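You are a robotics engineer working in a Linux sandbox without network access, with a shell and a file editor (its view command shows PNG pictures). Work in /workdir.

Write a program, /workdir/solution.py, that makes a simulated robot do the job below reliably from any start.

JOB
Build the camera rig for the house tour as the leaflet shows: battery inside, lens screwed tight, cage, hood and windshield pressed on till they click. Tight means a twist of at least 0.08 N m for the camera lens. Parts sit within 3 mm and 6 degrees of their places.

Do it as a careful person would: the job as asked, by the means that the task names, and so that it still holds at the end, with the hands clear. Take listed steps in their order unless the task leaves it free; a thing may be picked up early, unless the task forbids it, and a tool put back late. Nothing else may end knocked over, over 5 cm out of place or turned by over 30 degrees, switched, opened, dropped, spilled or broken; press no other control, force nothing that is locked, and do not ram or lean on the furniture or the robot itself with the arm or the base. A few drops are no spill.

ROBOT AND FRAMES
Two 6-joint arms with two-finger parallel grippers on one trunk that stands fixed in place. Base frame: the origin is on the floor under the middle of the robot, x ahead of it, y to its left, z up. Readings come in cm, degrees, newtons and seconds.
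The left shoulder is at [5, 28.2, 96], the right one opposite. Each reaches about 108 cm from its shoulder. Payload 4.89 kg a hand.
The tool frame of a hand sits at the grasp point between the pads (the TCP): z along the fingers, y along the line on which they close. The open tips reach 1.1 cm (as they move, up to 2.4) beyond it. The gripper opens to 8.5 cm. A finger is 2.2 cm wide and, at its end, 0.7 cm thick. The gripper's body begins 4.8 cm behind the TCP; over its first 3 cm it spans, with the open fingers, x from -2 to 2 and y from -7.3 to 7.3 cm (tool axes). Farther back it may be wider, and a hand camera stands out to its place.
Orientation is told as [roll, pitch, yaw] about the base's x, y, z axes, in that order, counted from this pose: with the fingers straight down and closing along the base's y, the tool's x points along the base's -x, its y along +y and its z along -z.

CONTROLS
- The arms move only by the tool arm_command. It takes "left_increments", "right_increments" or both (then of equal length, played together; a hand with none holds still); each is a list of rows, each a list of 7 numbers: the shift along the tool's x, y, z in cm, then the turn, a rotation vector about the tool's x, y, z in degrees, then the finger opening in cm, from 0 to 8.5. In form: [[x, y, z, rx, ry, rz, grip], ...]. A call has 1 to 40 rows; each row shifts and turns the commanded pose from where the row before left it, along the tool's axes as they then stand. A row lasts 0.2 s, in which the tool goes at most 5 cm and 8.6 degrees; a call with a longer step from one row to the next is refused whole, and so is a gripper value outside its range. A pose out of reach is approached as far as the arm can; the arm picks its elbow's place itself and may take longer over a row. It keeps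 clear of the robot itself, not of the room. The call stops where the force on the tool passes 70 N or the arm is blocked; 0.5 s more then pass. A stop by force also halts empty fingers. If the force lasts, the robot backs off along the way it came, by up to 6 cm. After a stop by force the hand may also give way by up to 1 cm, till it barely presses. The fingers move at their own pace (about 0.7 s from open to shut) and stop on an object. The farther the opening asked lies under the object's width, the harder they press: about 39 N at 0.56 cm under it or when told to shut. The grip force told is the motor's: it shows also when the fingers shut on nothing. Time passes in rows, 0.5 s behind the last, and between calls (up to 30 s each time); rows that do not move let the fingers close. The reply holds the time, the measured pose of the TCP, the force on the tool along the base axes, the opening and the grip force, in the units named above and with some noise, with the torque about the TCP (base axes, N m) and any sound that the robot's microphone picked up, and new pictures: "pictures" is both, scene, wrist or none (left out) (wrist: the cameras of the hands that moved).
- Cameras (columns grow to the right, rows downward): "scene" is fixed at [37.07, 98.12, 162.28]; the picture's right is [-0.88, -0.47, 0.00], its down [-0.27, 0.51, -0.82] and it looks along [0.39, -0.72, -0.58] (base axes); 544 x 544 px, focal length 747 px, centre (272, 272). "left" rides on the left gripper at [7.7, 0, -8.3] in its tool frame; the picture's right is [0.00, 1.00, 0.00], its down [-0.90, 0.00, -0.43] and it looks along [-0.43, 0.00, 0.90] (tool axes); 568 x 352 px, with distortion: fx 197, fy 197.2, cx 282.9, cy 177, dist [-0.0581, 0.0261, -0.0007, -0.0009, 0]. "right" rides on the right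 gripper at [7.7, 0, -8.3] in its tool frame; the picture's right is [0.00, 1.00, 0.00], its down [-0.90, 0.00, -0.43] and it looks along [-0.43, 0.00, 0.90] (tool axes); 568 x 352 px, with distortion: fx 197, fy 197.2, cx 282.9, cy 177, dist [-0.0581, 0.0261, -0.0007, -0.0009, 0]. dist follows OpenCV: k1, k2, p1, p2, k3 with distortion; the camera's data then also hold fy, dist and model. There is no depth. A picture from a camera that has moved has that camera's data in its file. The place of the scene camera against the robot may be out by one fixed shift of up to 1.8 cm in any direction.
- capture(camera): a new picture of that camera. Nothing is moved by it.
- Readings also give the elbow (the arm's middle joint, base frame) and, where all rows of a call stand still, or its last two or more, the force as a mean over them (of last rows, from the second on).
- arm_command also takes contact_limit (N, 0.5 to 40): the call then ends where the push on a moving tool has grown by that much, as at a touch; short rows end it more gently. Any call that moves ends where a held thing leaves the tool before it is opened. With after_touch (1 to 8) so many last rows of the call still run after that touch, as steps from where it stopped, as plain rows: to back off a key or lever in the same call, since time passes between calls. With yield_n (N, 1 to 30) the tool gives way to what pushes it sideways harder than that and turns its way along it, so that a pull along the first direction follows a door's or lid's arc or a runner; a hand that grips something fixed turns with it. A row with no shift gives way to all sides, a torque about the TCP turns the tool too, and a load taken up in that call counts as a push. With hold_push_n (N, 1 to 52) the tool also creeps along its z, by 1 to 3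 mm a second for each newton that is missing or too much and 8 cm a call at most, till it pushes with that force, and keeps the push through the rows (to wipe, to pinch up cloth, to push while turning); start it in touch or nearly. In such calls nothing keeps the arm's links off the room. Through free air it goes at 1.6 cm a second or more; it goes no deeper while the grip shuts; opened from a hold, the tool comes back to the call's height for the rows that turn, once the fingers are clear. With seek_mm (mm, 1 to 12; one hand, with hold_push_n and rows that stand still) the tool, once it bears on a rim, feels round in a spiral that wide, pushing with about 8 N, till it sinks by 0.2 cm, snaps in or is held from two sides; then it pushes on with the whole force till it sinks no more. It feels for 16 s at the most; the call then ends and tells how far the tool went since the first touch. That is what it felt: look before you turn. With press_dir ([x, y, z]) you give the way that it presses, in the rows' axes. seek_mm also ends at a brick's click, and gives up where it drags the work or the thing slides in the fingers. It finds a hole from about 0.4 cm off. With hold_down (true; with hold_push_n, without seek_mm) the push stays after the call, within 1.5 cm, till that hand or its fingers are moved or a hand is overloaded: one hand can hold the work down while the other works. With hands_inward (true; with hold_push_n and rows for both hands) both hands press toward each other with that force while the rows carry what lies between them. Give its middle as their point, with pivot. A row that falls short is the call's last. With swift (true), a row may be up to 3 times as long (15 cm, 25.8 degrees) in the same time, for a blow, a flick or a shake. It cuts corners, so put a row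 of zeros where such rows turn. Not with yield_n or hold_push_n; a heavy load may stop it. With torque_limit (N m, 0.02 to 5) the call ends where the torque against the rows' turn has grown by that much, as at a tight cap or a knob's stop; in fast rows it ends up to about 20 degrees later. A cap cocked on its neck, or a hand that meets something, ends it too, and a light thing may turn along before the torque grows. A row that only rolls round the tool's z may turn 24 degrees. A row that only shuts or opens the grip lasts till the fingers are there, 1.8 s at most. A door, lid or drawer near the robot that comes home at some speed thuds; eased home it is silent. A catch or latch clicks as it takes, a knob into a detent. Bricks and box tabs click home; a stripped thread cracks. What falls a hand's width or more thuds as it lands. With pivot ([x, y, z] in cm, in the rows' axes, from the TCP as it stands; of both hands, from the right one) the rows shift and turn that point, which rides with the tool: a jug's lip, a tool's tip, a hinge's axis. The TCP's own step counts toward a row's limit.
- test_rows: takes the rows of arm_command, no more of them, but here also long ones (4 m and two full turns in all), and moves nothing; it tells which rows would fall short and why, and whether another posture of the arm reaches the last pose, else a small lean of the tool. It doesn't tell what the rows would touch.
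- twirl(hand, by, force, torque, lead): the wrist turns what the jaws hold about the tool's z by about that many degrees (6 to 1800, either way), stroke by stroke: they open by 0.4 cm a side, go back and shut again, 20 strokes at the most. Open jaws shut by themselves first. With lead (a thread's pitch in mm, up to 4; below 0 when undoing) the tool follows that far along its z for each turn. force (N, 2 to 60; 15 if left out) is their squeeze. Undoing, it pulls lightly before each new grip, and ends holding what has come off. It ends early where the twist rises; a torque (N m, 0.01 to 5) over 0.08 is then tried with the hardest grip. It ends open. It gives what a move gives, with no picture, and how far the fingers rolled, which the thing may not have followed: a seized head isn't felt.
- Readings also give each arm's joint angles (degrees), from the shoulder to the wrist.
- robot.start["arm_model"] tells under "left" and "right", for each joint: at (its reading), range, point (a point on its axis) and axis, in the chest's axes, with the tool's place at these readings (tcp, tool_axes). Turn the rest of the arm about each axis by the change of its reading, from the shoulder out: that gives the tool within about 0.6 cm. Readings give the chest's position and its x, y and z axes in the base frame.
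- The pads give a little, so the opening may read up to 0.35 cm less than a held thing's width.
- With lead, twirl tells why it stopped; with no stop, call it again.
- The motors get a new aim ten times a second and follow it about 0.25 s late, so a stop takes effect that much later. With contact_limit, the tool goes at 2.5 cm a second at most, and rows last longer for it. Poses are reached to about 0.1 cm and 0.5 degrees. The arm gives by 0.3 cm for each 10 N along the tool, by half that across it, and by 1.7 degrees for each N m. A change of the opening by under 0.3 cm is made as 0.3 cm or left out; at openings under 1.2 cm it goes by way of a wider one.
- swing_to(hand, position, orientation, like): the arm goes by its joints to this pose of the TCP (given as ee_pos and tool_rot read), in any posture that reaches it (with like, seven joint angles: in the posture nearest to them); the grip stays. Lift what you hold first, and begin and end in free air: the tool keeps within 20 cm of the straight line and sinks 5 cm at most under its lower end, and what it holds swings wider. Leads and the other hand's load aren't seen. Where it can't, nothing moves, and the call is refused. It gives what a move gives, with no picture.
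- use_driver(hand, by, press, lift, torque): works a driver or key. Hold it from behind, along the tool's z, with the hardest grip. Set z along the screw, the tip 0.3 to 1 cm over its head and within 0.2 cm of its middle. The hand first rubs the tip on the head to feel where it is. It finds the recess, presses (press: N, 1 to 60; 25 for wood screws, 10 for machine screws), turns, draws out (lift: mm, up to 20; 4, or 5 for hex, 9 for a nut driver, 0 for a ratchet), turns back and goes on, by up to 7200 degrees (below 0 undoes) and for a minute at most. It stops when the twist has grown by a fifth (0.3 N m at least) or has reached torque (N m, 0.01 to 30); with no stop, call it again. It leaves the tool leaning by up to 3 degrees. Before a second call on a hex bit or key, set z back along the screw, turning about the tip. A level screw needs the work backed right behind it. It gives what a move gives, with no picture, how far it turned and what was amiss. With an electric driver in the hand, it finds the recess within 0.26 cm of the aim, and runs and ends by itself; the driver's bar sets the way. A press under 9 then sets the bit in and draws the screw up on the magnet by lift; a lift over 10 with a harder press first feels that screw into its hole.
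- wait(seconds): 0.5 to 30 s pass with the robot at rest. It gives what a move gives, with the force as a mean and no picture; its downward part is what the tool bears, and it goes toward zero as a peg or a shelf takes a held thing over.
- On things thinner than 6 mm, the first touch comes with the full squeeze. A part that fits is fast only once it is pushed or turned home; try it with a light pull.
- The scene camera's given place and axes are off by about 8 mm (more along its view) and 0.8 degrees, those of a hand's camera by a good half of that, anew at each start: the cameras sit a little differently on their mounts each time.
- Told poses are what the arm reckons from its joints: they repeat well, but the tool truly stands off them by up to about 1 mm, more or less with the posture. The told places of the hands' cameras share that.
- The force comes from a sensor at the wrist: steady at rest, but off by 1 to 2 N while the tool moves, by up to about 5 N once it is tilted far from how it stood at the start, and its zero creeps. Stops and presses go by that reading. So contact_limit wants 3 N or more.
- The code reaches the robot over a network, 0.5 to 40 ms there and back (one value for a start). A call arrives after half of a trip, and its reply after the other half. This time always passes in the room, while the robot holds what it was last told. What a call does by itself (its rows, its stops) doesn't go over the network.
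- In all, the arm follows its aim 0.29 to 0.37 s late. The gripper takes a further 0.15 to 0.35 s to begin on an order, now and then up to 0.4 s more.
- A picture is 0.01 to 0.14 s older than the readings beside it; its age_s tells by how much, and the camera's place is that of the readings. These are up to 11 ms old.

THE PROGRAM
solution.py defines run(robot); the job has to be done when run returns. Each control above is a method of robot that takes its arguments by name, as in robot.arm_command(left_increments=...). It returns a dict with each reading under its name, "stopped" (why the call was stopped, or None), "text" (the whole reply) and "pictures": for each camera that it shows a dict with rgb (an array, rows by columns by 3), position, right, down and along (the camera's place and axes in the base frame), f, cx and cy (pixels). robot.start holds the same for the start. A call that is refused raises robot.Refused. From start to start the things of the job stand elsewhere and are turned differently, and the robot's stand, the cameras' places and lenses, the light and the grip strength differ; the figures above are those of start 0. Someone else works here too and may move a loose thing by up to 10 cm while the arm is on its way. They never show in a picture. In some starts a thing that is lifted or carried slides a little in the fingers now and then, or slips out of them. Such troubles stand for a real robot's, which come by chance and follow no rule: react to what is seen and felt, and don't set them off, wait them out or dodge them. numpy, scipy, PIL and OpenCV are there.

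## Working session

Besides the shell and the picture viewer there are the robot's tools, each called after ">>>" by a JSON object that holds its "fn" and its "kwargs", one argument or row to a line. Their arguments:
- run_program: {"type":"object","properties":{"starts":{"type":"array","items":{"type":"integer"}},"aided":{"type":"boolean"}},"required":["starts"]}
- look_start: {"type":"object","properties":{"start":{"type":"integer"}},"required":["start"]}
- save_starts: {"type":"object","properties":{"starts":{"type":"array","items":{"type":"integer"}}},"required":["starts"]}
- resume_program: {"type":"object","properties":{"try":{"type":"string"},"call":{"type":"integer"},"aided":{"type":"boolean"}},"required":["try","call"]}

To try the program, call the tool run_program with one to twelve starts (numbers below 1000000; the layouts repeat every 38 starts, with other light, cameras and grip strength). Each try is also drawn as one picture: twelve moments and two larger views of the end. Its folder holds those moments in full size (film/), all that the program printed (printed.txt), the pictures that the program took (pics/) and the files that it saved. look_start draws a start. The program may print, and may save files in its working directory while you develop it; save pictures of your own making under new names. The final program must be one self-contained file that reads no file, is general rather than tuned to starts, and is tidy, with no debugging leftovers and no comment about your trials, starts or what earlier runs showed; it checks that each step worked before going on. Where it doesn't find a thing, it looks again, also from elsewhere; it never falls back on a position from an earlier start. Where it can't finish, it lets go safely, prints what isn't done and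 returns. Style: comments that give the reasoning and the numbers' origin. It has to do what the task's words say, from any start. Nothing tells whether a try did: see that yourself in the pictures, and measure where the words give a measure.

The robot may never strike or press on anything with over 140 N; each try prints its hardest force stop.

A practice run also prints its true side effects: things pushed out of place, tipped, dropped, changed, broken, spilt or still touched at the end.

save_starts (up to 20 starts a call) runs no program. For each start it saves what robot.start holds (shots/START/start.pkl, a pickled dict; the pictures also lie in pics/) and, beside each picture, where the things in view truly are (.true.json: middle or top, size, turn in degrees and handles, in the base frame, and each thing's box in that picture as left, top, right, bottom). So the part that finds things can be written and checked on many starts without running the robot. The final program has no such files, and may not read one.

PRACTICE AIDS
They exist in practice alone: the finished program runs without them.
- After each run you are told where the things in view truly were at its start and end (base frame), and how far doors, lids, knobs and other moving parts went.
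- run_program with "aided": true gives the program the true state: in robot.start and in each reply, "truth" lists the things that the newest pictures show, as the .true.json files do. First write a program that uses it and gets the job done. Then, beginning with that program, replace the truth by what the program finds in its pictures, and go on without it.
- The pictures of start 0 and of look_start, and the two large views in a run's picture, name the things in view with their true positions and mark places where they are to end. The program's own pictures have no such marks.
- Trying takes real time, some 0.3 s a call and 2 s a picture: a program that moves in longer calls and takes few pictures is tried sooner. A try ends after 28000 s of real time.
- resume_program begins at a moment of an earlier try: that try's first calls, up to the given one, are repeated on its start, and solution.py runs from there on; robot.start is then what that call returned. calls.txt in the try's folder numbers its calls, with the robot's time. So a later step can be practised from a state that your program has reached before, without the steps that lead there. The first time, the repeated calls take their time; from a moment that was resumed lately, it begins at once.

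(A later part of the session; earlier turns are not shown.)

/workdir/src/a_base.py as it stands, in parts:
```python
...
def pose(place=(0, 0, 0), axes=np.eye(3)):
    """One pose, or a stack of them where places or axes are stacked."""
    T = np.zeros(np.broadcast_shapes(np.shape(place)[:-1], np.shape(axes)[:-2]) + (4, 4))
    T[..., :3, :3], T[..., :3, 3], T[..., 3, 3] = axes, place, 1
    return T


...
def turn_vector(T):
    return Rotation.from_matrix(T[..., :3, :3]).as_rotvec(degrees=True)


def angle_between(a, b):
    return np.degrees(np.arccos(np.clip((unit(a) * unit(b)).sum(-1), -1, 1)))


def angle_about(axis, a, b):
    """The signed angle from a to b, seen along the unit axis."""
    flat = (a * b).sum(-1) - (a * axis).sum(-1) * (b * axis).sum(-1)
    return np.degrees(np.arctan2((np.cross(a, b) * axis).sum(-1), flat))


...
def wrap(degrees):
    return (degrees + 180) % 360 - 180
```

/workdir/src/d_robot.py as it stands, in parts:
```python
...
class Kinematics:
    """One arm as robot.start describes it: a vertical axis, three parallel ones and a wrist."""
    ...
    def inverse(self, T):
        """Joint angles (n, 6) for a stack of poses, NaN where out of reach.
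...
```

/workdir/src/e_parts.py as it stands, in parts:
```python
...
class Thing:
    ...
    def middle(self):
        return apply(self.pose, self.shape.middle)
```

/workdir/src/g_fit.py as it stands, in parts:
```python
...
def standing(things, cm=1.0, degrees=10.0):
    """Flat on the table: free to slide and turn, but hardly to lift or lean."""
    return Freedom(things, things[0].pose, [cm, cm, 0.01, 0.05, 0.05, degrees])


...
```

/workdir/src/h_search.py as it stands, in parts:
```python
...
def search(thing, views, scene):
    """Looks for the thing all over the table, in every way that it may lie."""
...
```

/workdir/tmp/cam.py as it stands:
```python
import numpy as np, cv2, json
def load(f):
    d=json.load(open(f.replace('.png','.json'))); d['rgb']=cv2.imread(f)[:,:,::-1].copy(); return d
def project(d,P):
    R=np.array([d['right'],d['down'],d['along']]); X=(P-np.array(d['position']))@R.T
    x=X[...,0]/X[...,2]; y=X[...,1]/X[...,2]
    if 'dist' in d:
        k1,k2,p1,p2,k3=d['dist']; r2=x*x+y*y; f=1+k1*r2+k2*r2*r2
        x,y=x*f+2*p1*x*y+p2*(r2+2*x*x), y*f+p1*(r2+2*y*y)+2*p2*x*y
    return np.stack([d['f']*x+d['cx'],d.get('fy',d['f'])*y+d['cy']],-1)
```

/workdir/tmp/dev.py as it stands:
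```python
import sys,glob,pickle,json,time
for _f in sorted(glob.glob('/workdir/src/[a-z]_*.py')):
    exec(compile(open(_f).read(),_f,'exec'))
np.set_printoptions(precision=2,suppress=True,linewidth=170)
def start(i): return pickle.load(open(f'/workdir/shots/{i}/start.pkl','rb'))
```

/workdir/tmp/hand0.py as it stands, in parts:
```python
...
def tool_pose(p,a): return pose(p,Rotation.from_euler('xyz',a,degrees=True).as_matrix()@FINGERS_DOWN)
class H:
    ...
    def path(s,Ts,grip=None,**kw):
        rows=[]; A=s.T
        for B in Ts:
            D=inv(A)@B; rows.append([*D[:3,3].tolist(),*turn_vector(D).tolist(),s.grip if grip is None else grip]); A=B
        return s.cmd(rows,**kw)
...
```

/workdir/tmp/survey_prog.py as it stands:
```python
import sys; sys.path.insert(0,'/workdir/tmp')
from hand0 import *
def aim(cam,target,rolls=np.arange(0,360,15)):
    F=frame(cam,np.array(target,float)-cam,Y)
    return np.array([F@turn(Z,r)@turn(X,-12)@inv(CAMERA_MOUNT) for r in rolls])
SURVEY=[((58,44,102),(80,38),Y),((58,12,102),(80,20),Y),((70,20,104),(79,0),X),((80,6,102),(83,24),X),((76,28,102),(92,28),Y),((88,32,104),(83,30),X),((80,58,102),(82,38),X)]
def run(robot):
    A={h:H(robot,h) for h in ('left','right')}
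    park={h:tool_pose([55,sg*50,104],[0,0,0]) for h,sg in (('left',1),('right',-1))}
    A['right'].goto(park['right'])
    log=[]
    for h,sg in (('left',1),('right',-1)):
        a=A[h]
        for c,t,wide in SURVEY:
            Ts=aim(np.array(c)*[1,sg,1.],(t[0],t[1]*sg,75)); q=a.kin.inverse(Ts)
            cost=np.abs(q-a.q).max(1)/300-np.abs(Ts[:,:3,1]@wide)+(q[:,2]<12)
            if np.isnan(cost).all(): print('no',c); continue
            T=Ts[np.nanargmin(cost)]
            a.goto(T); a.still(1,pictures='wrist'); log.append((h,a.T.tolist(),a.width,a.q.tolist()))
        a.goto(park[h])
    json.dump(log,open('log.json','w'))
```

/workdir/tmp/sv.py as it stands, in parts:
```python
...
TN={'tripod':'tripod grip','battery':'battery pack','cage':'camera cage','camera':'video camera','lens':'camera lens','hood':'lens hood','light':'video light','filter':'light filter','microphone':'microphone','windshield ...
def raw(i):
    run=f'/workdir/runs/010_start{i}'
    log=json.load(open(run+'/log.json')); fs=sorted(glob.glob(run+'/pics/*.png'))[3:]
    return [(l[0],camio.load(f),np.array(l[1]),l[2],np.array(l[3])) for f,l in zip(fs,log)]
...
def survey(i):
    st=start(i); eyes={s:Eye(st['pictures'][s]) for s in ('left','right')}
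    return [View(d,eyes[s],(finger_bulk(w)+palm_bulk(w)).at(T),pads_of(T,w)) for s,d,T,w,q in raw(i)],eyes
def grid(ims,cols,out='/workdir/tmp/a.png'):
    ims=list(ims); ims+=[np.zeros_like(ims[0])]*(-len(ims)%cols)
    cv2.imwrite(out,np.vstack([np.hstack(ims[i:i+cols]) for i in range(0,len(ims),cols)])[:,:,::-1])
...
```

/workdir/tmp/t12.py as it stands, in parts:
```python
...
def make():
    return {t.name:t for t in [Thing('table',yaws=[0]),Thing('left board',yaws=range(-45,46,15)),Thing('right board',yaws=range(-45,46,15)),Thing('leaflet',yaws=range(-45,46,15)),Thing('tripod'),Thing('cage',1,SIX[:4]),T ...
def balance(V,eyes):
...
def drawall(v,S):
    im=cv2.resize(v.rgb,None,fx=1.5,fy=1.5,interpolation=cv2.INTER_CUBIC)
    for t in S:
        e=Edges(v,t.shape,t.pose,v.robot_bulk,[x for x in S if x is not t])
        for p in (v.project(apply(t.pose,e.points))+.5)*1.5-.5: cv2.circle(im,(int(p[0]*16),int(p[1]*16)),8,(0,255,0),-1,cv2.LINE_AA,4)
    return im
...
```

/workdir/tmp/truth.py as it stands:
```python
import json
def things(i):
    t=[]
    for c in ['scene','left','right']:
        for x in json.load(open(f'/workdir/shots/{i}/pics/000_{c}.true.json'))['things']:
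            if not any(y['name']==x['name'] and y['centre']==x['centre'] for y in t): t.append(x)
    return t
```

View /workdir/tmp/a.png

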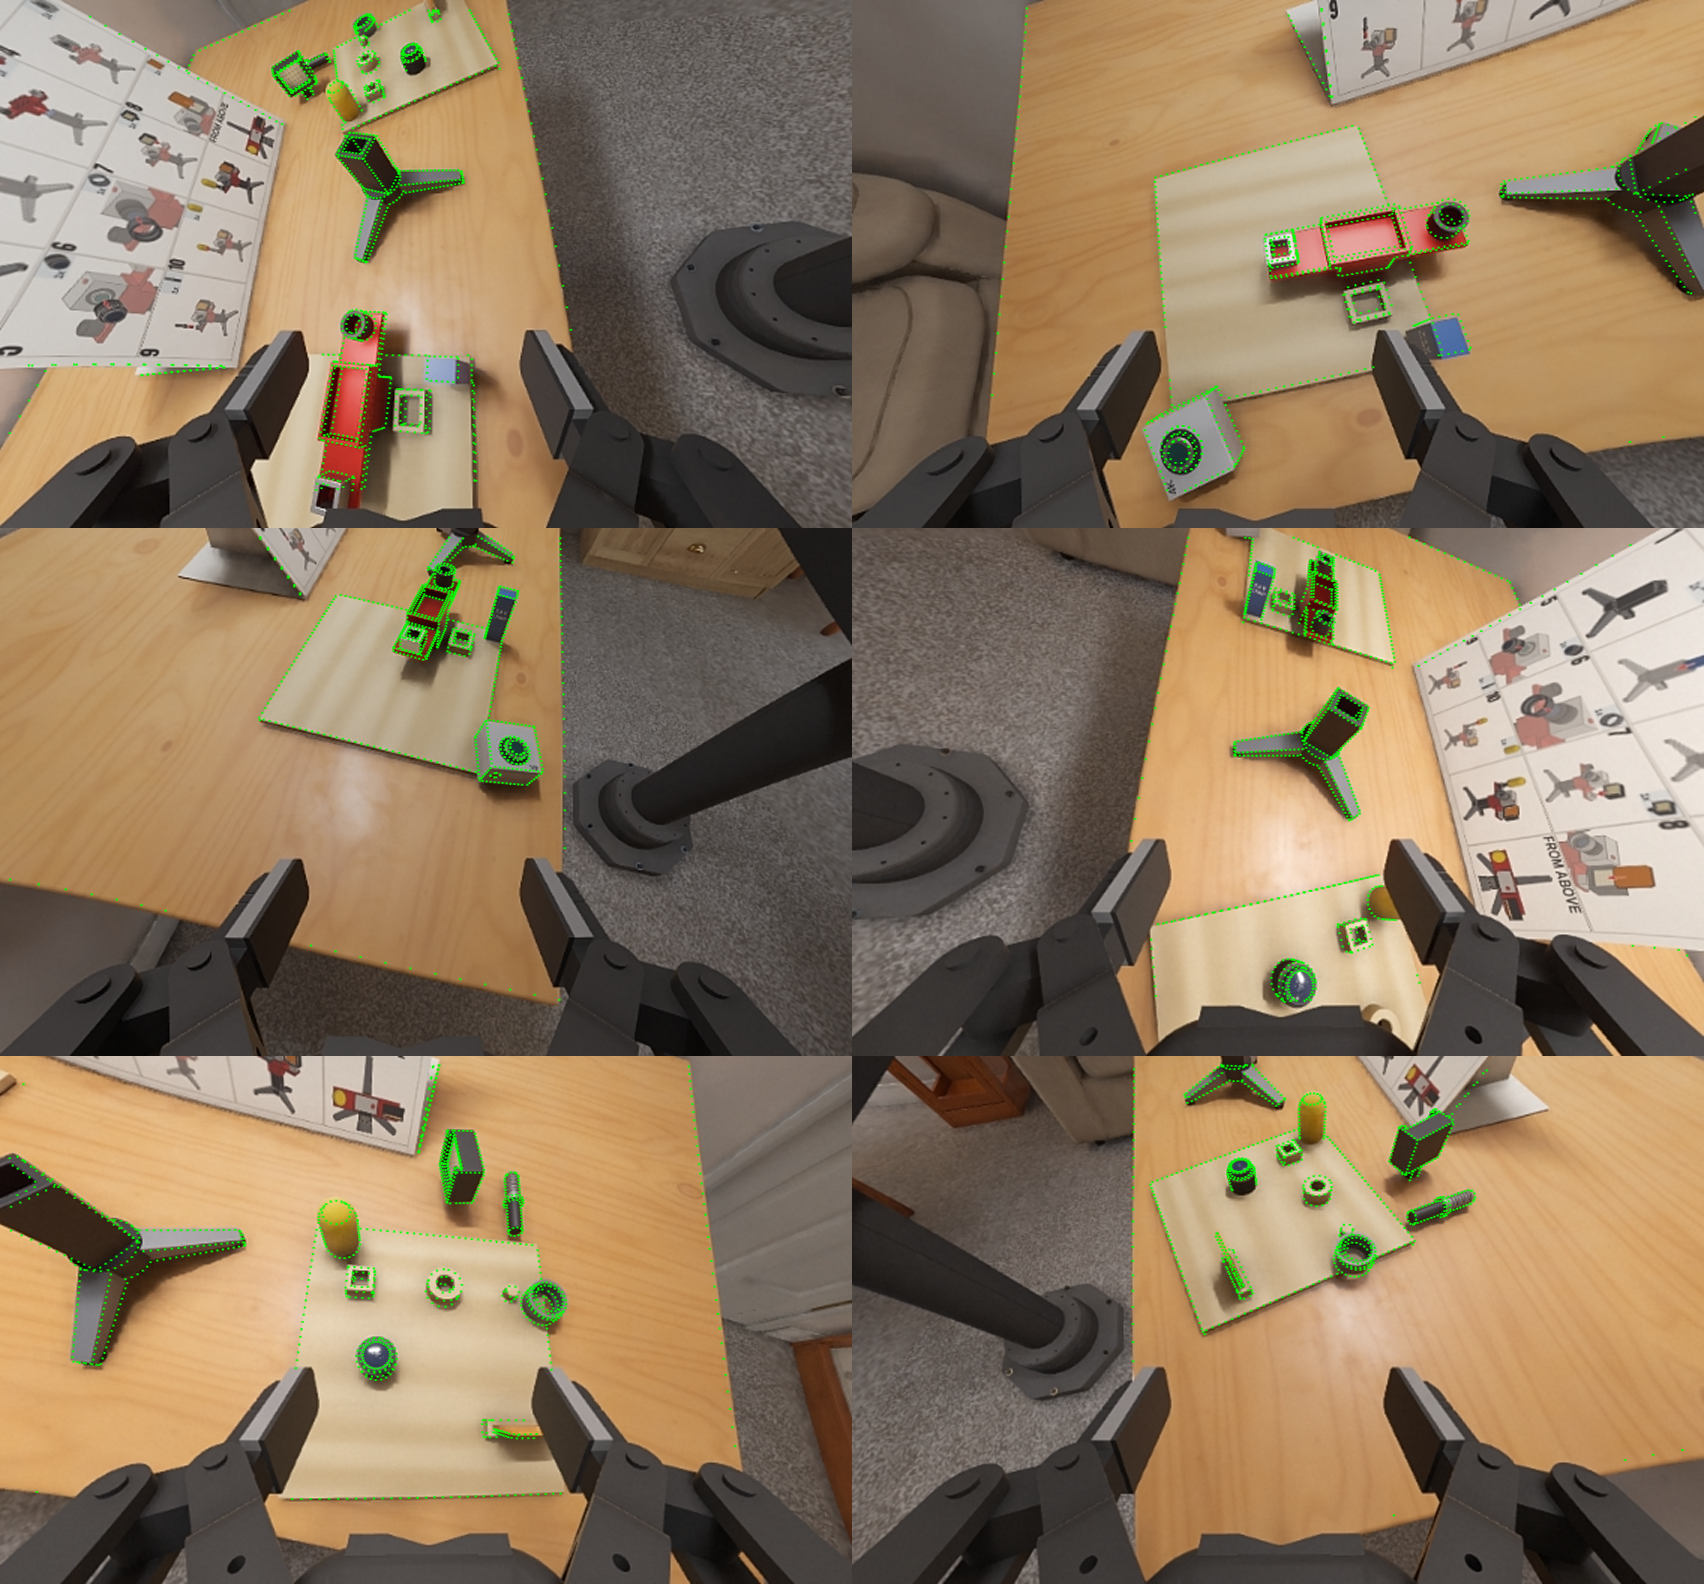

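```bash
cd /workdir && cat > solution.py <<'E'
import sys; sys.path.insert(0,'/workdir/tmp')
exec(open('/workdir/tmp/survey_prog.py').read())
E
cd tmp && python -c "
from hand0 import *
st=start(0); k=Kinematics(st,'left'); print(k.inverse(tool_pose([55,50,104],[0,0,0])), k.low,k.high)"
```

```text
[[-24.95  -0.04 105.26 105.22  90.   -24.95]] [-170.  -95.    2.  -66. -170. -175.] [170. 112. 164. 273. 170. 175.]
```

>>> {"fn": "run_program", "kwargs": {
  "starts": [12,13,14,15,16,17,18,19,20,21,22,23]
}}

```text
start 12: the program ran to its end; ended at 59 s after 31 calls; force stops 0; side effects: none; picture: runs/027_start12/film.png
truly, at the start (base frame, cm): tripod grip middle [78.3, 3.3, 79.0], turned 79.0 degrees; battery pack middle [99.1, 43.9, 77.9], turned 2.0 degrees; video camera middle [70.7, 32.7, 75.8], turned 2.0 degrees; video light middle [93.5, -12.5, 78.0], turned 59.0 degrees; light filter middle [77.4, -29.1, 77.4], turned -91.0 degrees; microphone middle [85.3, -33.6, 78.8], turned -162.0 degrees; camera cage middle [86.1, 33.0, 77.4], turned 67.0 degrees; camera lens middle [95.3, -19.1, 76.3], turned -169.0 degrees; lens hood middle [83.7, -17.1, 75.8], turned 63.0 degrees; foam windshield middle [101.3, -28.9, 76.9], turned 78.0 degrees; parts board middle [84.7, -21.8, 75.2], turned -91.0 degrees
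truly, at the end (base frame, cm): tripod grip middle [78.3, 3.3, 79.0], turned 79.0 degrees; battery pack middle [99.1, 43.9, 77.9], turned 2.0 degrees; video camera middle [70.7, 32.7, 75.8], turned 2.0 degrees; video light middle [93.5, -12.5, 78.0], turned 59.0 degrees; light filter middle [77.4, -29.1, 77.4], turned -91.0 degrees; microphone middle [85.3, -33.6, 78.8], turned -162.0 degrees; camera cage middle [86.1, 33.0, 77.4], turned 67.0 degrees; camera lens middle [95.3, -19.1, 76.3], turned -169.0 degrees; lens hood middle [83.7, -17.1, 75.8], turned 63.0 degrees; foam windshield middle [101.3, -28.9, 76.9], turned 78.0 degrees

start 13: the program ran to its end; ended at 59 s after 31 calls; force stops 0; side effects: none; picture: runs/027_start13/film.png
truly, at the start (base frame, cm): tripod grip middle [83.7, 8.9, 79.0], turned -67.0 degrees; battery pack middle [92.5, 20.4, 75.2], turned -30.0 degrees; video camera middle [68.4, 49.0, 76.3], turned -139.0 degrees; video light middle [91.4, -22.6, 78.0], turned -175.0 degrees; light filter middle [73.6, -31.2, 77.4], turned -80.0 degrees; microphone middle [70.5, -23.1, 78.8], turned 135.0 degrees; camera cage middle [89.6, 44.9, 77.4], turned 110.0 degrees; camera lens middle [88.7, -9.8, 76.3], turned -138.0 degrees; lens hood middle [69.1, -32.2, 75.8], turned 92.0 degrees; foam windshield middle [68.1, -7.5, 75.7], turned -178.0 degrees; parts board middle [82.7, 38.4, 75.0], turned -96.0 degrees; parts board middle [79.4, -22.7, 75.2], turned -80.0 degrees
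truly, at the end (base frame, cm): tripod grip middle [83.7, 8.9, 79.0], turned -67.0 degrees; battery pack middle [92.5, 20.4, 75.2], turned -30.0 degrees; video camera middle [68.4, 49.0, 76.3], turned -139.0 degrees; microphone middle [70.5, -23.1, 78.8], turned 135.0 degrees; camera cage middle [89.6, 44.9, 77.4], turned 110.0 degrees; camera lens middle [88.7, -9.8, 76.3], turned -138.0 degrees; lens hood middle [69.1, -32.2, 75.8], turned 92.0 degrees; foam windshield middle [68.1, -7.5, 75.7], turned -178.0 degrees; parts board middle [82.7, 38.4, 75.0], turned -96.0 degrees

start 14: the program ran to its end; ended at 57 s after 31 calls; force stops 0; side effects: none; picture: runs/027_start14/film.png
truly, at the start (base frame, cm): tripod grip middle [75.2, 0.4, 79.0], turned 152.0 degrees; battery pack middle [97.2, 31.5, 74.9], turned 71.0 degrees; video camera middle [70.9, 35.9, 76.6], turned 172.0 degrees; video light middle [96.3, -27.3, 77.2], turned 75.0 degrees; light filter middle [73.9, -33.0, 77.4], turned -90.0 degrees; microphone middle [91.0, -25.6, 78.8], turned -54.0 degrees; camera cage middle [77.3, 20.8, 77.4], turned 156.0 degrees; camera lens middle [66.1, -16.9, 75.5], turned 29.0 degrees; lens hood middle [77.2, -20.2, 75.8], turned 116.0 degrees; foam windshield middle [84.1, -30.4, 77.6], turned -161.0 degrees; parts board middle [81.0, -25.5, 75.2], turned -90.0 degrees; parts board middle [79.0, 32.9, 75.0], turned -111.0 degrees
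truly, at the end (base frame, cm): tripod grip middle [75.2, 0.4, 79.0], turned 152.0 degrees; battery pack middle [97.2, 31.5, 74.9], turned 71.0 degrees; video camera middle [70.9, 35.9, 76.6], turned 172.0 degrees; video light middle [96.3, -27.3, 77.2], turned 75.0 degrees; light filter middle [73.9, -33.0, 77.4], turned -90.0 degrees; microphone middle [91.0, -25.6, 78.8], turned -54.0 degrees; camera cage middle [77.3, 20.8, 77.4], turned 156.0 degrees; camera lens middle [66.1, -16.9, 75.5], turned 29.0 degrees; lens hood middle [77.2, -20.2, 75.8], turned 116.0 degrees; foam windshield middle [84.1, -30.4, 77.6], turned -161.0 degrees; parts board middle [79.0, 32.9, 75.0], turned -111.0 degrees

start 15: the program ran to its end; ended at 61 s after 31 calls; force stops 0; side effects: none; picture: runs/027_start15/film.png
truly, at the start (base frame, cm): tripod grip middle [79.0, 1.2, 79.0], turned -13.0 degrees; battery pack middle [95.9, 39.3, 77.9], turned -67.0 degrees; video camera middle [74.0, 37.7, 76.6], turned -168.0 degrees; video light middle [85.5, -15.9, 78.0], turned -54.0 degrees; light filter middle [78.9, -33.0, 77.4], turned -90.0 degrees; microphone middle [101.4, -23.5, 78.0], turned -6.0 degrees; camera cage middle [93.8, 28.2, 77.4], turned 41.0 degrees; camera lens middle [70.8, -16.0, 75.5], turned 93.0 degrees; lens hood middle [97.1, -29.7, 75.8], turned 119.0 degrees; foam windshield middle [101.4, -38.5, 76.9], turned 95.0 degrees; parts board middle [84.7, 32.1, 75.0], turned -89.0 degrees
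truly, at the end (base frame, cm): tripod grip middle [79.0, 1.2, 79.0], turned -13.0 degrees; battery pack middle [95.9, 39.3, 77.9], turned -67.0 degrees; video camera middle [74.0, 37.7, 76.6], turned -168.0 degrees; video light middle [85.5, -15.9, 78.0], turned -54.0 degrees; light filter middle [78.9, -33.0, 77.4], turned -90.0 degrees; microphone middle [101.4, -23.5, 78.0], turned -6.0 degrees; camera cage middle [93.8, 28.2, 77.4], turned 41.0 degrees; camera lens middle [70.8, -16.0, 75.5], turned 93.0 degrees; lens hood middle [97.1, -29.7, 75.8], turned 119.0 degrees; foam windshield middle [101.4, -38.5, 76.9], turned 95.0 degrees

start 16: the program ran to its end; ended at 61 s after 31 calls; force stops 0; side effects: none; picture: runs/027_start16/film.png
truly, at the start (base frame, cm): tripod grip middle [82.7, 3.7, 79.0], turned -95.0 degrees; battery pack middle [69.3, 47.3, 74.9], turned 11.0 degrees; video camera middle [69.5, 34.8, 76.6], turned 89.0 degrees; video light middle [81.2, -23.0, 78.0], turned 127.0 degrees; light filter middle [73.9, -33.0, 77.4], turned -90.0 degrees; microphone middle [82.4, -12.3, 78.0], turned 106.0 degrees; camera cage middle [84.9, 24.9, 77.4], turned -10.0 degrees; camera lens middle [65.6, -12.9, 75.5], turned 86.0 degrees; lens hood middle [92.0, -18.0, 75.8], turned 148.0 degrees; foam windshield middle [63.8, -24.5, 75.7], turned 90.0 degrees; parts board middle [79.4, 30.5, 75.0], turned -89.0 degrees; parts board middle [81.0, -25.5, 75.2], turned -90.0 degrees
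truly, at the end (base frame, cm): tripod grip middle [82.7, 3.7, 79.0], turned -95.0 degrees; battery pack middle [69.3, 47.3, 74.9], turned 11.0 degrees; video camera middle [69.5, 34.8, 76.6], turned 89.0 degrees; video light middle [81.2, -23.0, 78.0], turned 127.0 degrees; light filter middle [73.9, -33.0, 77.4], turned -90.0 degrees; microphone middle [82.4, -12.3, 78.0], turned 106.0 degrees; camera cage middle [84.9, 24.9, 77.4], turned -10.0 degrees; camera lens middle [65.6, -12.9, 75.5], turned 86.0 degrees; lens hood middle [92.0, -18.0, 75.8], turned 148.0 degrees; foam windshield middle [63.8, -24.5, 75.7], turned 90.0 degrees; parts board middle [79.4, 30.5, 75.0], turned -89.0 degrees

start 17: the program ran to its end; ended at 59 s after 31 calls; force stops 0; side effects: none; picture: runs/027_start17/film.png
truly, at the start (base frame, cm): tripod grip middle [80.4, 5.3, 79.0], turned 23.0 degrees; battery pack middle [69.7, 38.9, 77.9], turned 166.0 degrees; video camera middle [93.4, 33.2, 76.4], turned 2.0 degrees; video light middle [87.4, -14.9, 78.0], turned -10.0 degrees; light filter middle [72.3, -31.7, 77.4], turned -93.0 degrees; microphone middle [82.9, -38.1, 78.0], turned -5.0 degrees; camera cage middle [79.2, 17.3, 76.0], turned 7.0 degrees; camera lens middle [90.4, -35.3, 76.3], turned -58.0 degrees; lens hood middle [70.9, -21.8, 75.8], turned -169.0 degrees; foam windshield middle [96.5, -22.3, 76.9], turned 7.0 degrees; parts board middle [79.4, 33.5, 75.0], turned -90.0 degrees; parts board middle [79.8, -24.6, 75.2], turned -93.0 degrees
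truly, at the end (base frame, cm): tripod grip middle [80.4, 5.3, 79.0], turned 23.0 degrees; battery pack middle [69.7, 38.9, 77.9], turned 166.0 degrees; video camera middle [93.4, 33.2, 76.4], turned 2.0 degrees; video light middle [87.4, -14.9, 78.0], turned -10.0 degrees; light filter middle [72.3, -31.7, 77.4], turned -93.0 degrees; microphone middle [82.9, -38.1, 78.0], turned -5.0 degrees; camera cage middle [79.2, 17.3, 76.0], turned 7.0 degrees; camera lens middle [90.4, -35.3, 76.3], turned -58.0 degrees; lens hood middle [70.9, -21.8, 75.8], turned -169.0 degrees; foam windshield middle [96.5, -22.3, 76.9], turned 7.0 degrees; parts board middle [79.4, 33.5, 75.0], turned -90.0 degrees

start 18: the program ran to its end; ended at 60 s after 31 calls; force stops 0; side effects: none; picture: runs/027_start18/film.png
truly, at the start (base frame, cm): tripod grip middle [67.7, 4.1, 79.0], turned 140.0 degrees; battery pack middle [92.9, 19.8, 77.9], turned 31.0 degrees; video camera middle [67.5, 26.2, 76.2], turned 8.0 degrees; video light middle [70.5, -4.9, 76.7], turned 13.0 degrees; light filter middle [71.9, -32.4, 77.4], turned -89.0 degrees; microphone middle [94.9, -28.9, 78.0], turned -76.0 degrees; camera cage middle [95.7, 34.6, 77.4], turned 55.0 degrees; camera lens middle [66.5, -37.6, 75.9], turned -38.0 degrees; lens hood middle [88.9, -31.3, 75.8], turned 10.0 degrees; foam windshield middle [95.7, -18.8, 76.9], turned -82.0 degrees; parts board middle [78.8, -24.7, 75.2], turned -89.0 degrees; parts board middle [83.3, 30.6, 75.0], turned -90.0 degrees
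truly, at the end (base frame, cm): tripod grip middle [67.7, 4.1, 79.0], turned 140.0 degrees; battery pack middle [92.9, 19.8, 77.9], turned 31.0 degrees; video camera middle [67.5, 26.2, 76.2], turned 8.0 degrees; video light middle [70.5, -4.9, 76.7], turned 13.0 degrees; light filter middle [71.9, -32.4, 77.4], turned -89.0 degrees; microphone middle [94.9, -28.9, 78.0], turned -76.0 degrees; camera cage middle [95.7, 34.6, 77.4], turned 55.0 degrees; camera lens middle [66.5, -37.6, 75.9], turned -38.0 degrees; lens hood middle [88.9, -31.3, 75.8], turned 10.0 degrees; foam windshield middle [95.7, -18.8, 76.9], turned -82.0 degrees

start 19: the program ran to its end; ended at 58 s after 31 calls; force stops 0; side effects: none; picture: runs/027_start19/film.png
truly, at the start (base frame, cm): tripod grip middle [70.7, 1.2, 79.0], turned -180.0 degrees; battery pack middle [74.2, 30.4, 77.9], turned 176.0 degrees; video camera middle [65.5, 19.3, 76.4], turned -70.0 degrees; video light middle [66.0, -28.0, 77.2], turned -64.0 degrees; light filter middle [74.2, -32.8, 77.4], turned -89.0 degrees; microphone middle [86.4, -14.6, 78.8], turned -89.0 degrees; camera cage middle [84.3, 22.6, 77.4], turned -52.0 degrees; camera lens middle [70.6, -34.8, 76.3], turned -79.0 degrees; lens hood middle [92.8, -13.4, 75.6], turned -126.0 degrees; foam windshield middle [66.9, -8.8, 75.7], turned -165.0 degrees; parts board middle [81.2, -25.2, 75.2], turned -89.0 degrees; parts board middle [79.3, 30.6, 75.0], turned -90.0 degrees
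truly, at the end (base frame, cm): tripod grip middle [70.7, 1.2, 79.0], turned -180.0 degrees; battery pack middle [74.2, 30.4, 77.9], turned 176.0 degrees; video camera middle [65.5, 19.3, 76.4], turned -70.0 degrees; video light middle [66.0, -28.0, 77.2], turned -64.0 degrees; light filter middle [74.2, -32.8, 77.4], turned -89.0 degrees; microphone middle [86.4, -14.6, 78.8], turned -89.0 degrees; camera cage middle [84.3, 22.6, 77.4], turned -52.0 degrees; camera lens middle [70.6, -34.8, 76.3], turned -79.0 degrees; lens hood middle [92.8, -13.4, 75.6], turned -126.0 degrees; foam windshield middle [66.9, -8.8, 75.7], turned -165.0 degrees; parts board middle [79.3, 30.6, 75.0], turned -90.0 degrees

start 20: the program ran to its end; ended at 60 s after 31 calls; force stops 0; side effects: none; picture: runs/027_start20/film.png
truly, at the start (base frame, cm): tripod grip middle [73.6, -1.4, 79.0], turned 4.0 degrees; battery pack middle [66.5, 22.9, 77.1], turned 16.0 degrees; video camera middle [88.2, 22.5, 76.6], turned 80.0 degrees; video light middle [90.2, -21.1, 78.0], turned 129.0 degrees; light filter middle [70.1, -31.3, 77.4], turned -99.0 degrees; microphone middle [74.5, -18.2, 78.8], turned 49.0 degrees; camera cage middle [92.1, 40.5, 77.4], turned -154.0 degrees; camera lens middle [77.0, -13.5, 76.3], turned 5.0 degrees; lens hood middle [65.6, -17.5, 75.5], turned -7.0 degrees; foam windshield middle [95.1, -18.3, 76.9], turned -91.0 degrees; parts board middle [82.7, 31.9, 75.0], turned -90.0 degrees; parts board middle [78.3, -25.0, 75.2], turned -99.0 degrees
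truly, at the end (base frame, cm): tripod grip middle [73.6, -1.4, 79.0], turned 4.0 degrees; battery pack middle [66.5, 22.9, 77.1], turned 16.0 degrees; video camera middle [88.2, 22.5, 76.6], turned 80.0 degrees; video light middle [90.2, -21.1, 78.0], turned 129.0 degrees; light filter middle [70.1, -31.3, 77.4], turned -99.0 degrees; microphone middle [74.5, -18.2, 78.8], turned 49.0 degrees; camera cage middle [92.1, 40.5, 77.4], turned -154.0 degrees; camera lens middle [77.0, -13.5, 76.3], turned 5.0 degrees; lens hood middle [65.6, -17.5, 75.5], turned -7.0 degrees; foam windshield middle [95.1, -18.3, 76.9], turned -91.0 degrees; parts board middle [82.7, 31.9, 75.0], turned -90.0 degrees

start 21: the program ran to its end; ended at 59 s after 31 calls; force stops 0; side effects: none; picture: runs/027_start21/film.png
truly, at the start (base frame, cm): tripod grip middle [79.1, 8.9, 79.0], turned -21.0 degrees; battery pack middle [66.6, 29.6, 77.1], turned 34.0 degrees; video camera middle [71.6, 37.1, 76.6], turned 46.0 degrees; video light middle [66.8, -29.5, 77.2], turned -120.0 degrees; light filter middle [75.7, -26.6, 77.4], turned -91.0 degrees; microphone middle [93.6, -26.6, 78.8], turned 173.0 degrees; camera cage middle [89.5, 39.4, 77.4], turned 150.0 degrees; camera lens middle [92.0, -17.9, 76.3], turned 171.0 degrees; lens hood middle [65.6, -9.4, 75.0], turned 79.0 degrees; foam windshield middle [94.8, -33.5, 76.9], turned 127.0 degrees; parts board middle [83.2, 36.8, 75.0], turned -89.0 degrees
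truly, at the end (base frame, cm): tripod grip middle [79.1, 8.9, 79.0], turned -21.0 degrees; battery pack middle [66.6, 29.6, 77.1], turned 34.0 degrees; video camera middle [71.6, 37.1, 76.6], turned 46.0 degrees; video light middle [66.8, -29.5, 77.2], turned -120.0 degrees; light filter middle [75.7, -26.6, 77.4], turned -91.0 degrees; microphone middle [93.6, -26.6, 78.8], turned 173.0 degrees; camera cage middle [89.5, 39.4, 77.4], turned 150.0 degrees; camera lens middle [92.0, -17.9, 76.3], turned 171.0 degrees; lens hood middle [65.6, -9.4, 75.0], turned 79.0 degrees; foam windshield middle [94.8, -33.5, 76.9], turned 127.0 degrees; parts board middle [83.2, 36.8, 75.0], turned -89.0 degrees

start 22: the program ran to its end; ended at 58 s after 31 calls; force stops 0; side effects: none; picture: runs/027_start22/film.png
truly, at the start (base frame, cm): tripod grip middle [81.2, -0.3, 79.0], turned -109.0 degrees; battery pack middle [74.8, 30.0, 77.9], turned -108.0 degrees; video camera middle [73.5, 36.9, 76.6], turned -108.0 degrees; video light middle [67.1, -37.8, 78.0], turned -135.0 degrees; light filter middle [71.9, -34.5, 77.4], turned -94.0 degrees; microphone middle [94.8, -11.8, 75.1], turned 175.0 degrees; camera cage middle [66.7, 20.0, 76.6], turned -109.0 degrees; camera lens middle [66.1, -25.4, 76.0], turned 174.0 degrees; lens hood middle [86.1, -17.2, 75.8], turned -124.0 degrees; foam windshield middle [80.0, -10.6, 75.7], turned 6.0 degrees; parts board middle [79.5, -27.4, 75.2], turned -94.0 degrees; parts board middle [79.4, 32.5, 75.0], turned -108.0 degrees
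truly, at the end (base frame, cm): tripod grip middle [81.2, -0.3, 79.0], turned -109.0 degrees; battery pack middle [74.8, 30.0, 77.9], turned -108.0 degrees; video camera middle [73.5, 36.9, 76.6], turned -108.0 degrees; video light middle [67.1, -37.8, 78.0], turned -135.0 degrees; light filter middle [71.9, -34.5, 77.4], turned -94.0 degrees; microphone middle [94.8, -11.8, 75.1], turned 175.0 degrees; camera cage middle [66.7, 20.0, 76.6], turned -109.0 degrees; camera lens middle [66.1, -25.4, 76.0], turned 174.0 degrees; lens hood middle [86.1, -17.2, 75.8], turned -124.0 degrees; foam windshield middle [80.0, -10.6, 75.7], turned 6.0 degrees; parts board middle [79.4, 32.5, 75.0], turned -108.0 degrees; parts board middle [79.5, -27.4, 75.2], turned -94.0 degrees

start 23: the program ran to its end; ended at 58 s after 31 calls; force stops 0; side effects: none; picture: runs/027_start23/film.png
truly, at the start (base frame, cm): tripod grip middle [87.4, -2.7, 79.0], turned -85.0 degrees; battery pack middle [100.9, 25.6, 77.1], turned -91.0 degrees; video camera middle [93.4, 27.6, 76.6], turned 15.0 degrees; video light middle [89.8, -18.6, 78.0], turned -89.0 degrees; light filter middle [79.4, -37.5, 77.4], turned -91.0 degrees; microphone middle [94.6, -27.7, 78.8], turned -60.0 degrees; camera cage middle [71.3, 17.9, 77.1], turned 70.0 degrees; camera lens middle [79.9, -19.1, 76.3], turned -114.0 degrees; lens hood middle [84.5, -43.0, 75.5], turned 87.0 degrees; foam windshield middle [70.6, -39.1, 76.9], turned 126.0 degrees; parts board middle [86.7, -30.1, 75.2], turned -91.0 degrees; parts board middle [85.7, 26.6, 75.0], turned -90.0 degrees
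truly, at the end (base frame, cm): tripod grip middle [87.4, -2.7, 79.0], turned -85.0 degrees; battery pack middle [100.9, 25.6, 77.1], turned -91.0 degrees; video camera middle [93.4, 27.6, 76.6], turned 15.0 degrees; video light middle [89.8, -18.6, 78.0], turned -89.0 degrees; light filter middle [79.4, -37.5, 77.4], turned -91.0 degrees; microphone middle [94.6, -27.7, 78.8], turned -60.0 degrees; camera cage middle [71.3, 17.9, 77.1], turned 70.0 degrees; camera lens middle [79.9, -19.1, 76.3], turned -114.0 degrees; lens hood middle [84.5, -43.0, 75.5], turned 87.0 degrees; foam windshield middle [70.6, -39.1, 76.9], turned 126.0 degrees
```

```bash
cd /workdir/tmp && sed -i "s#run=f'/workdir/runs/010_start{i}'#run=[r for r in (f'/workdir/runs/{k}_start{i}' for k in ('010','027','028','029')) if os.path.exists(r+'/log.json')][0]#" sv.py && cat > t13.py <<'E'
from t12 import *
TH=make(); os.makedirs('res',exist_ok=True)
for i in map(int,sys.argv[1:]):
    V,eyes=survey(i); balance(V,eyes); S=[]; tr={t['name']:t for t in things(i)}; out=[]; t0=time.time(); res={}
    for n,x in TH.items():
        g,s=search(x,V,S); S.append(x); res[n]=(g,s,[r[:3] for r in DEBUG[-1]])
        if n=='tripod': fit(V,[standing([y]) for y in S],S,(5,4,3,2,1.5,1,1,.8,.8),calibrate=True)
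        msg=''
        if TN.get(n) in tr:
            t=tr[TN[n]]; d=np.linalg.norm(x.middle-t['centre']); tilt=angle_between(Z,x.pose[:3,2]); dy=wrap((angle_about(Z,X,x.pose[:3,0])-t['yaw'])*len(x.symmetries))/len(x.symmetries)
            if d>.55 or abs(tilt-t['tilt'])>6 or (abs(dy)>6 and tilt<45 and len(x.symmetries)<3): msg='d%.1f tilt %.0f/%d dy%.0f'%(d,tilt,t['tilt'],dy)
        if msg or g<1.3 or s<.5: out.append('%s g%.1f s%.2f %s'%(n,g,s,msg))
    print(i,'%.0fs'%(time.time()-t0),'; '.join(out),flush=True)
    pickle.dump(({s:(e.error,e.gain) for s,e in eyes.items()},{n:x.pose for n,x in TH.items()},res),open(f'res/{i}.pkl','wb'))
E
export OMP_NUM_THREADS=1 OPENBLAS_NUM_THREADS=1; (python t13.py $(seq 0 11) > o1.txt 2>&1 & python t13.py $(seq 12 23) > o2.txt 2>&1; wait); cat o1.txt o2.txt
```

```text
0 34s right board g1.7 s0.46 ; windshield g2.1 s0.68 d0.8 tilt 0/0 dy1; filter g1.9 s0.58 d0.3 tilt 88/3 dy-72; lens g2.2 s0.65 d0.6 tilt 90/90 dy6
1 33s hood g2.3 s0.80 d0.2 tilt 173/0 dy1
2 31s right board g2.0 s0.35 ; battery g2.7 s0.65 d45.8 tilt 95/0 dy64; microphone g2.9 s0.64 d49.1 tilt 95/90 dy-5; lens g2.5 s0.59 d48.6 tilt 95/0 dy-2; hood g2.3 s0.61 d45.4 tilt 170/0 dy6
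3 35s right board g1.7 s0.45 ; leaflet g2.5 s0.42 ; microphone g2.4 s0.56 d60.6 tilt 114/0 dy3; hood g2.2 s0.64 d0.2 tilt 9/0 dy-6
4 34s table g1.5 s0.42 ; right board g1.5 s0.37 ; camera g2.5 s0.79 d0.8 tilt 8/9 dy-9; filter g1.9 s0.33 d24.5 tilt 83/3 dy89; microphone g1.9 s0.68 d41.1 tilt 91/0 dy7; hood g2.3 s0.52 d0.2 tilt 101/0 dy5
5 34s cage g2.2 s0.83 d0.6 tilt 1/0 dy-0; microphone g1.6 s0.51 d56.7 tilt 97/0 dy6
6 33s microphone g2.2 s0.57 d25.1 tilt 77/0 dy7; lens g2.3 s0.57 d23.0 tilt 179/21 dy2; hood g1.6 s0.44 d22.5 tilt 79/0 dy-2
7 33s right board g1.7 s0.44 ; microphone g1.6 s0.36 d59.7 tilt 103/0 dy4; hood g2.3 s0.49 d0.4 tilt 88/26 dy4
8 33s microphone g1.8 s0.32 d63.5 tilt 97/0 dy2; hood g2.2 s0.71 d0.5 tilt 172/0 dy-4
9 34s microphone g1.8 s0.47 d61.7 tilt 94/0 dy5; lens g2.1 s0.74 d0.7 tilt 172/21 dy-6; hood g2.3 s0.69 d0.4 tilt 7/0 dy3
10 33s microphone g1.9 s0.37 d64.1 tilt 95/0 dy4
11 32s tripod g1.7 s0.60 d0.6 tilt 0/0 dy1; cage g1.9 s0.68 d0.6 tilt 0/0 dy1; windshield g2.0 s0.57 d1.7 tilt 91/90 dy-4; light g1.6 s0.62 d0.9 tilt 1/0 dy-0; microphone g1.5 s0.48 d46.3 tilt 93/0 dy-7; hood g2.2 s0.60 d0.7 tilt 6/0 dy0
12 34s microphone g2.0 s0.41 d52.9 tilt 77/0 dy2; hood g2.4 s0.74 d0.2 tilt 9/0 dy-3
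13 35s left board g1.2 s0.65 ; right board g1.1 s0.44 ; camera g1.8 s0.62 d0.6 tilt 4/7 dy0; light g2.1 s0.50 d97.5 tilt 168/0 dy157; filter g1.6 s0.29 d97.0 tilt 93/3 dy-1; microphone g2.5 s0.41 d50.6 tilt 32/0 dy-3; hood g1.7 s0.54 d0.3 tilt 173/0 dy3
14 35s microphone g2.2 s0.42 d24.7 tilt 80/0 dy-0; hood g2.3 s0.68 d0.1 tilt 9/0 dy4
15 32s table g1.8 s0.42 ; windshield g2.0 s0.70 d0.7 tilt 1/0 dy-7; light g1.7 s0.63 d0.7 tilt 4/0 dy0; filter g2.6 s0.23 d96.9 tilt 87/3 dy2; microphone g1.7 s0.55 d46.5 tilt 85/0 dy4; lens g1.7 s0.64 d0.7 tilt 8/0 dy1; hood g1.8 s0.63 d0.6 tilt 10/0 dy4
16 33s right board g1.9 s0.48 ; microphone g1.7 s0.44 d46.6 tilt 97/0 dy-7
17 33s battery g2.5 s0.72 d0.3 tilt 2/0 dy-8; microphone g1.4 s0.34 d65.7 tilt 97/0 dy-2; lens g2.1 s0.65 d0.6 tilt 3/0 dy-7
18 34s microphone g2.6 s0.23 d30.8 tilt 96/0 dy-0; hood g2.4 s0.78 d0.3 tilt 10/0 dy-0
19 32s right board g1.9 s0.43 ; microphone g1.5 s0.42 d41.1 tilt 91/0 dy-1
20 34s right board g1.9 s0.47 ; windshield g1.9 s0.69 d0.5 tilt 180/0 dy6
21 34s right board g1.7 s0.27 ; filter g1.6 s0.28 d93.1 tilt 86/3 dy-5; microphone g2.2 s0.33 d49.1 tilt 95/0 dy-3
22 33s microphone g2.3 s0.29 d41.7 tilt 11/90 dy-7
23 32s cage g2.2 s0.70 d0.2 tilt 9/19 dy-0; hood g2.1 s0.70 d0.6 tilt 5/18 dy-5
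```

```bash
cd /workdir/tmp && cat >> t12.py <<'E'
def loadres(i,TH):
    V,eyes=survey(i); e,P,res=pickle.load(open(f'/workdir/tmp/res/{i}.pkl','rb'))
    for s in eyes: eyes[s].error,eyes[s].gain=e[s]
    for n in TH: TH[n].pose=P[n]
    return V,eyes,res
E
cat > t14.py <<'E'
from t12 import *
TH=make(); cal=pickle.load(open('cal.pkl','rb'))
for i in range(12):
    V,eyes,res=loadres(i,TH)
    print(i,*[np.r_[e.error[:3,3],turn_vector(e.error)]-np.r_[cal[i][0][s][:3,3],turn_vector(cal[i][0][s])] for s,e in eyes.items()],TH['table'].pose[:2,3],TH['leaflet'].pose[:2,3])
ims=[]
for i,ks in ((4,(2,11)),(21,(9,11)),(2,(4,6))):
    V,eyes,res=loadres(i,TH); ims+=[drawall(V[k],list(TH.values())) for k in ks]
    print(i,[(n,x.middle.round()) for n,x in TH.items() if n in ('battery','filter','microphone','lens')])
grid(ims,2)
E
python t14.py
```

```text
0 [-0.01  0.    0.01 -0.08  0.03 -0.17] [-0.03 -0.04  0.11  0.05  0.19  0.08] [105.47  -1.66] [105.12  -2.2 ]
1 [-0.06  0.04  0.05  0.08  0.09  0.02] [-0.02  0.03  0.07  0.07  0.08 -0.05] [105.24  -1.73] [105.34  -3.07]
2 [-0.17  0.03  0.02  0.13  0.28 -0.16] [-0.04  0.04  0.09 -0.    0.01 -0.03] [96.31 -6.82] [100.24  -8.13]
3 [-0.07 -0.07  0.24 -0.34  0.35 -0.31] [-0.02 -0.03 -0.03 -0.03  0.01 -0.03] [104.95  13.05] [105.01  18.88]
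4 [-0.02 -0.02  0.07  0.08 -0.04 -0.09] [ 0.02  0.01 -0.01  0.   -0.03  0.02] [105.8    1.08] [105.48   5.93]
5 [ 0.02  0.01  0.04 -0.1  -0.1  -0.05] [ 0.02 -0.03  0.02  0.06 -0.05  0.27] [100.35  -6.83] [100.37  -6.77]
6 [ 0.   -0.01 -0.01  0.02  0.01 -0.02] [-0.    0.04  0.13  0.02  0.11 -0.19] [100.14   7.97] [99.17  6.37]
7 [-0.02  0.01  0.02 -0.   -0.01  0.07] [-0.03 -0.01  0.03  0.08  0.01 -0.01] [100.07   2.89] [100.08   7.91]
8 [ 0.03 -0.08  0.02 -0.02 -0.    0.09] [-0.04  0.04  0.01  0.06 -0.05  0.06] [100.05  -2.05] [100.17  -0.23]
9 [ 0.03 -0.01  0.02 -0.05 -0.01 -0.03] [ 0.01 -0.03  0.03 -0.03  0.03  0.05] [100.3  -1.9] [99.71  0.72]
10 [-0.03 -0.02  0.13 -0.1  -0.05 -0.1 ] [-0.01  0.03  0.04  0.    0.04 -0.14] [99.85 -2.45] [99.96  4.27]
11 [-0.08 -0.06 -0.03 -0.08  0.04 -0.32] [-0.12 -0.01 -0.02 -0.06  0.5  -0.42] [106.15  -6.56] [106.39  -5.83]
4 [('battery', array([76., 14., 75.])), ('filter', array([ 67., -56.,  74.])), ('microphone', array([ 74., -61.,  75.])), ('lens', array([101., -21.,  76.]))]
21 [('battery', array([67., 30., 77.])), ('filter', array([83., 66., 75.])), ('microphone', array([107.,  21.,  75.])), ('lens', array([ 92., -18.,  76.]))]
2 [('battery', array([ 59., -28.,  75.])), ('filter', array([ 75., -42.,  77.])), ('microphone', array([ 59., -14.,  75.])), ('lens', array([59.,  6., 76.]))]
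```

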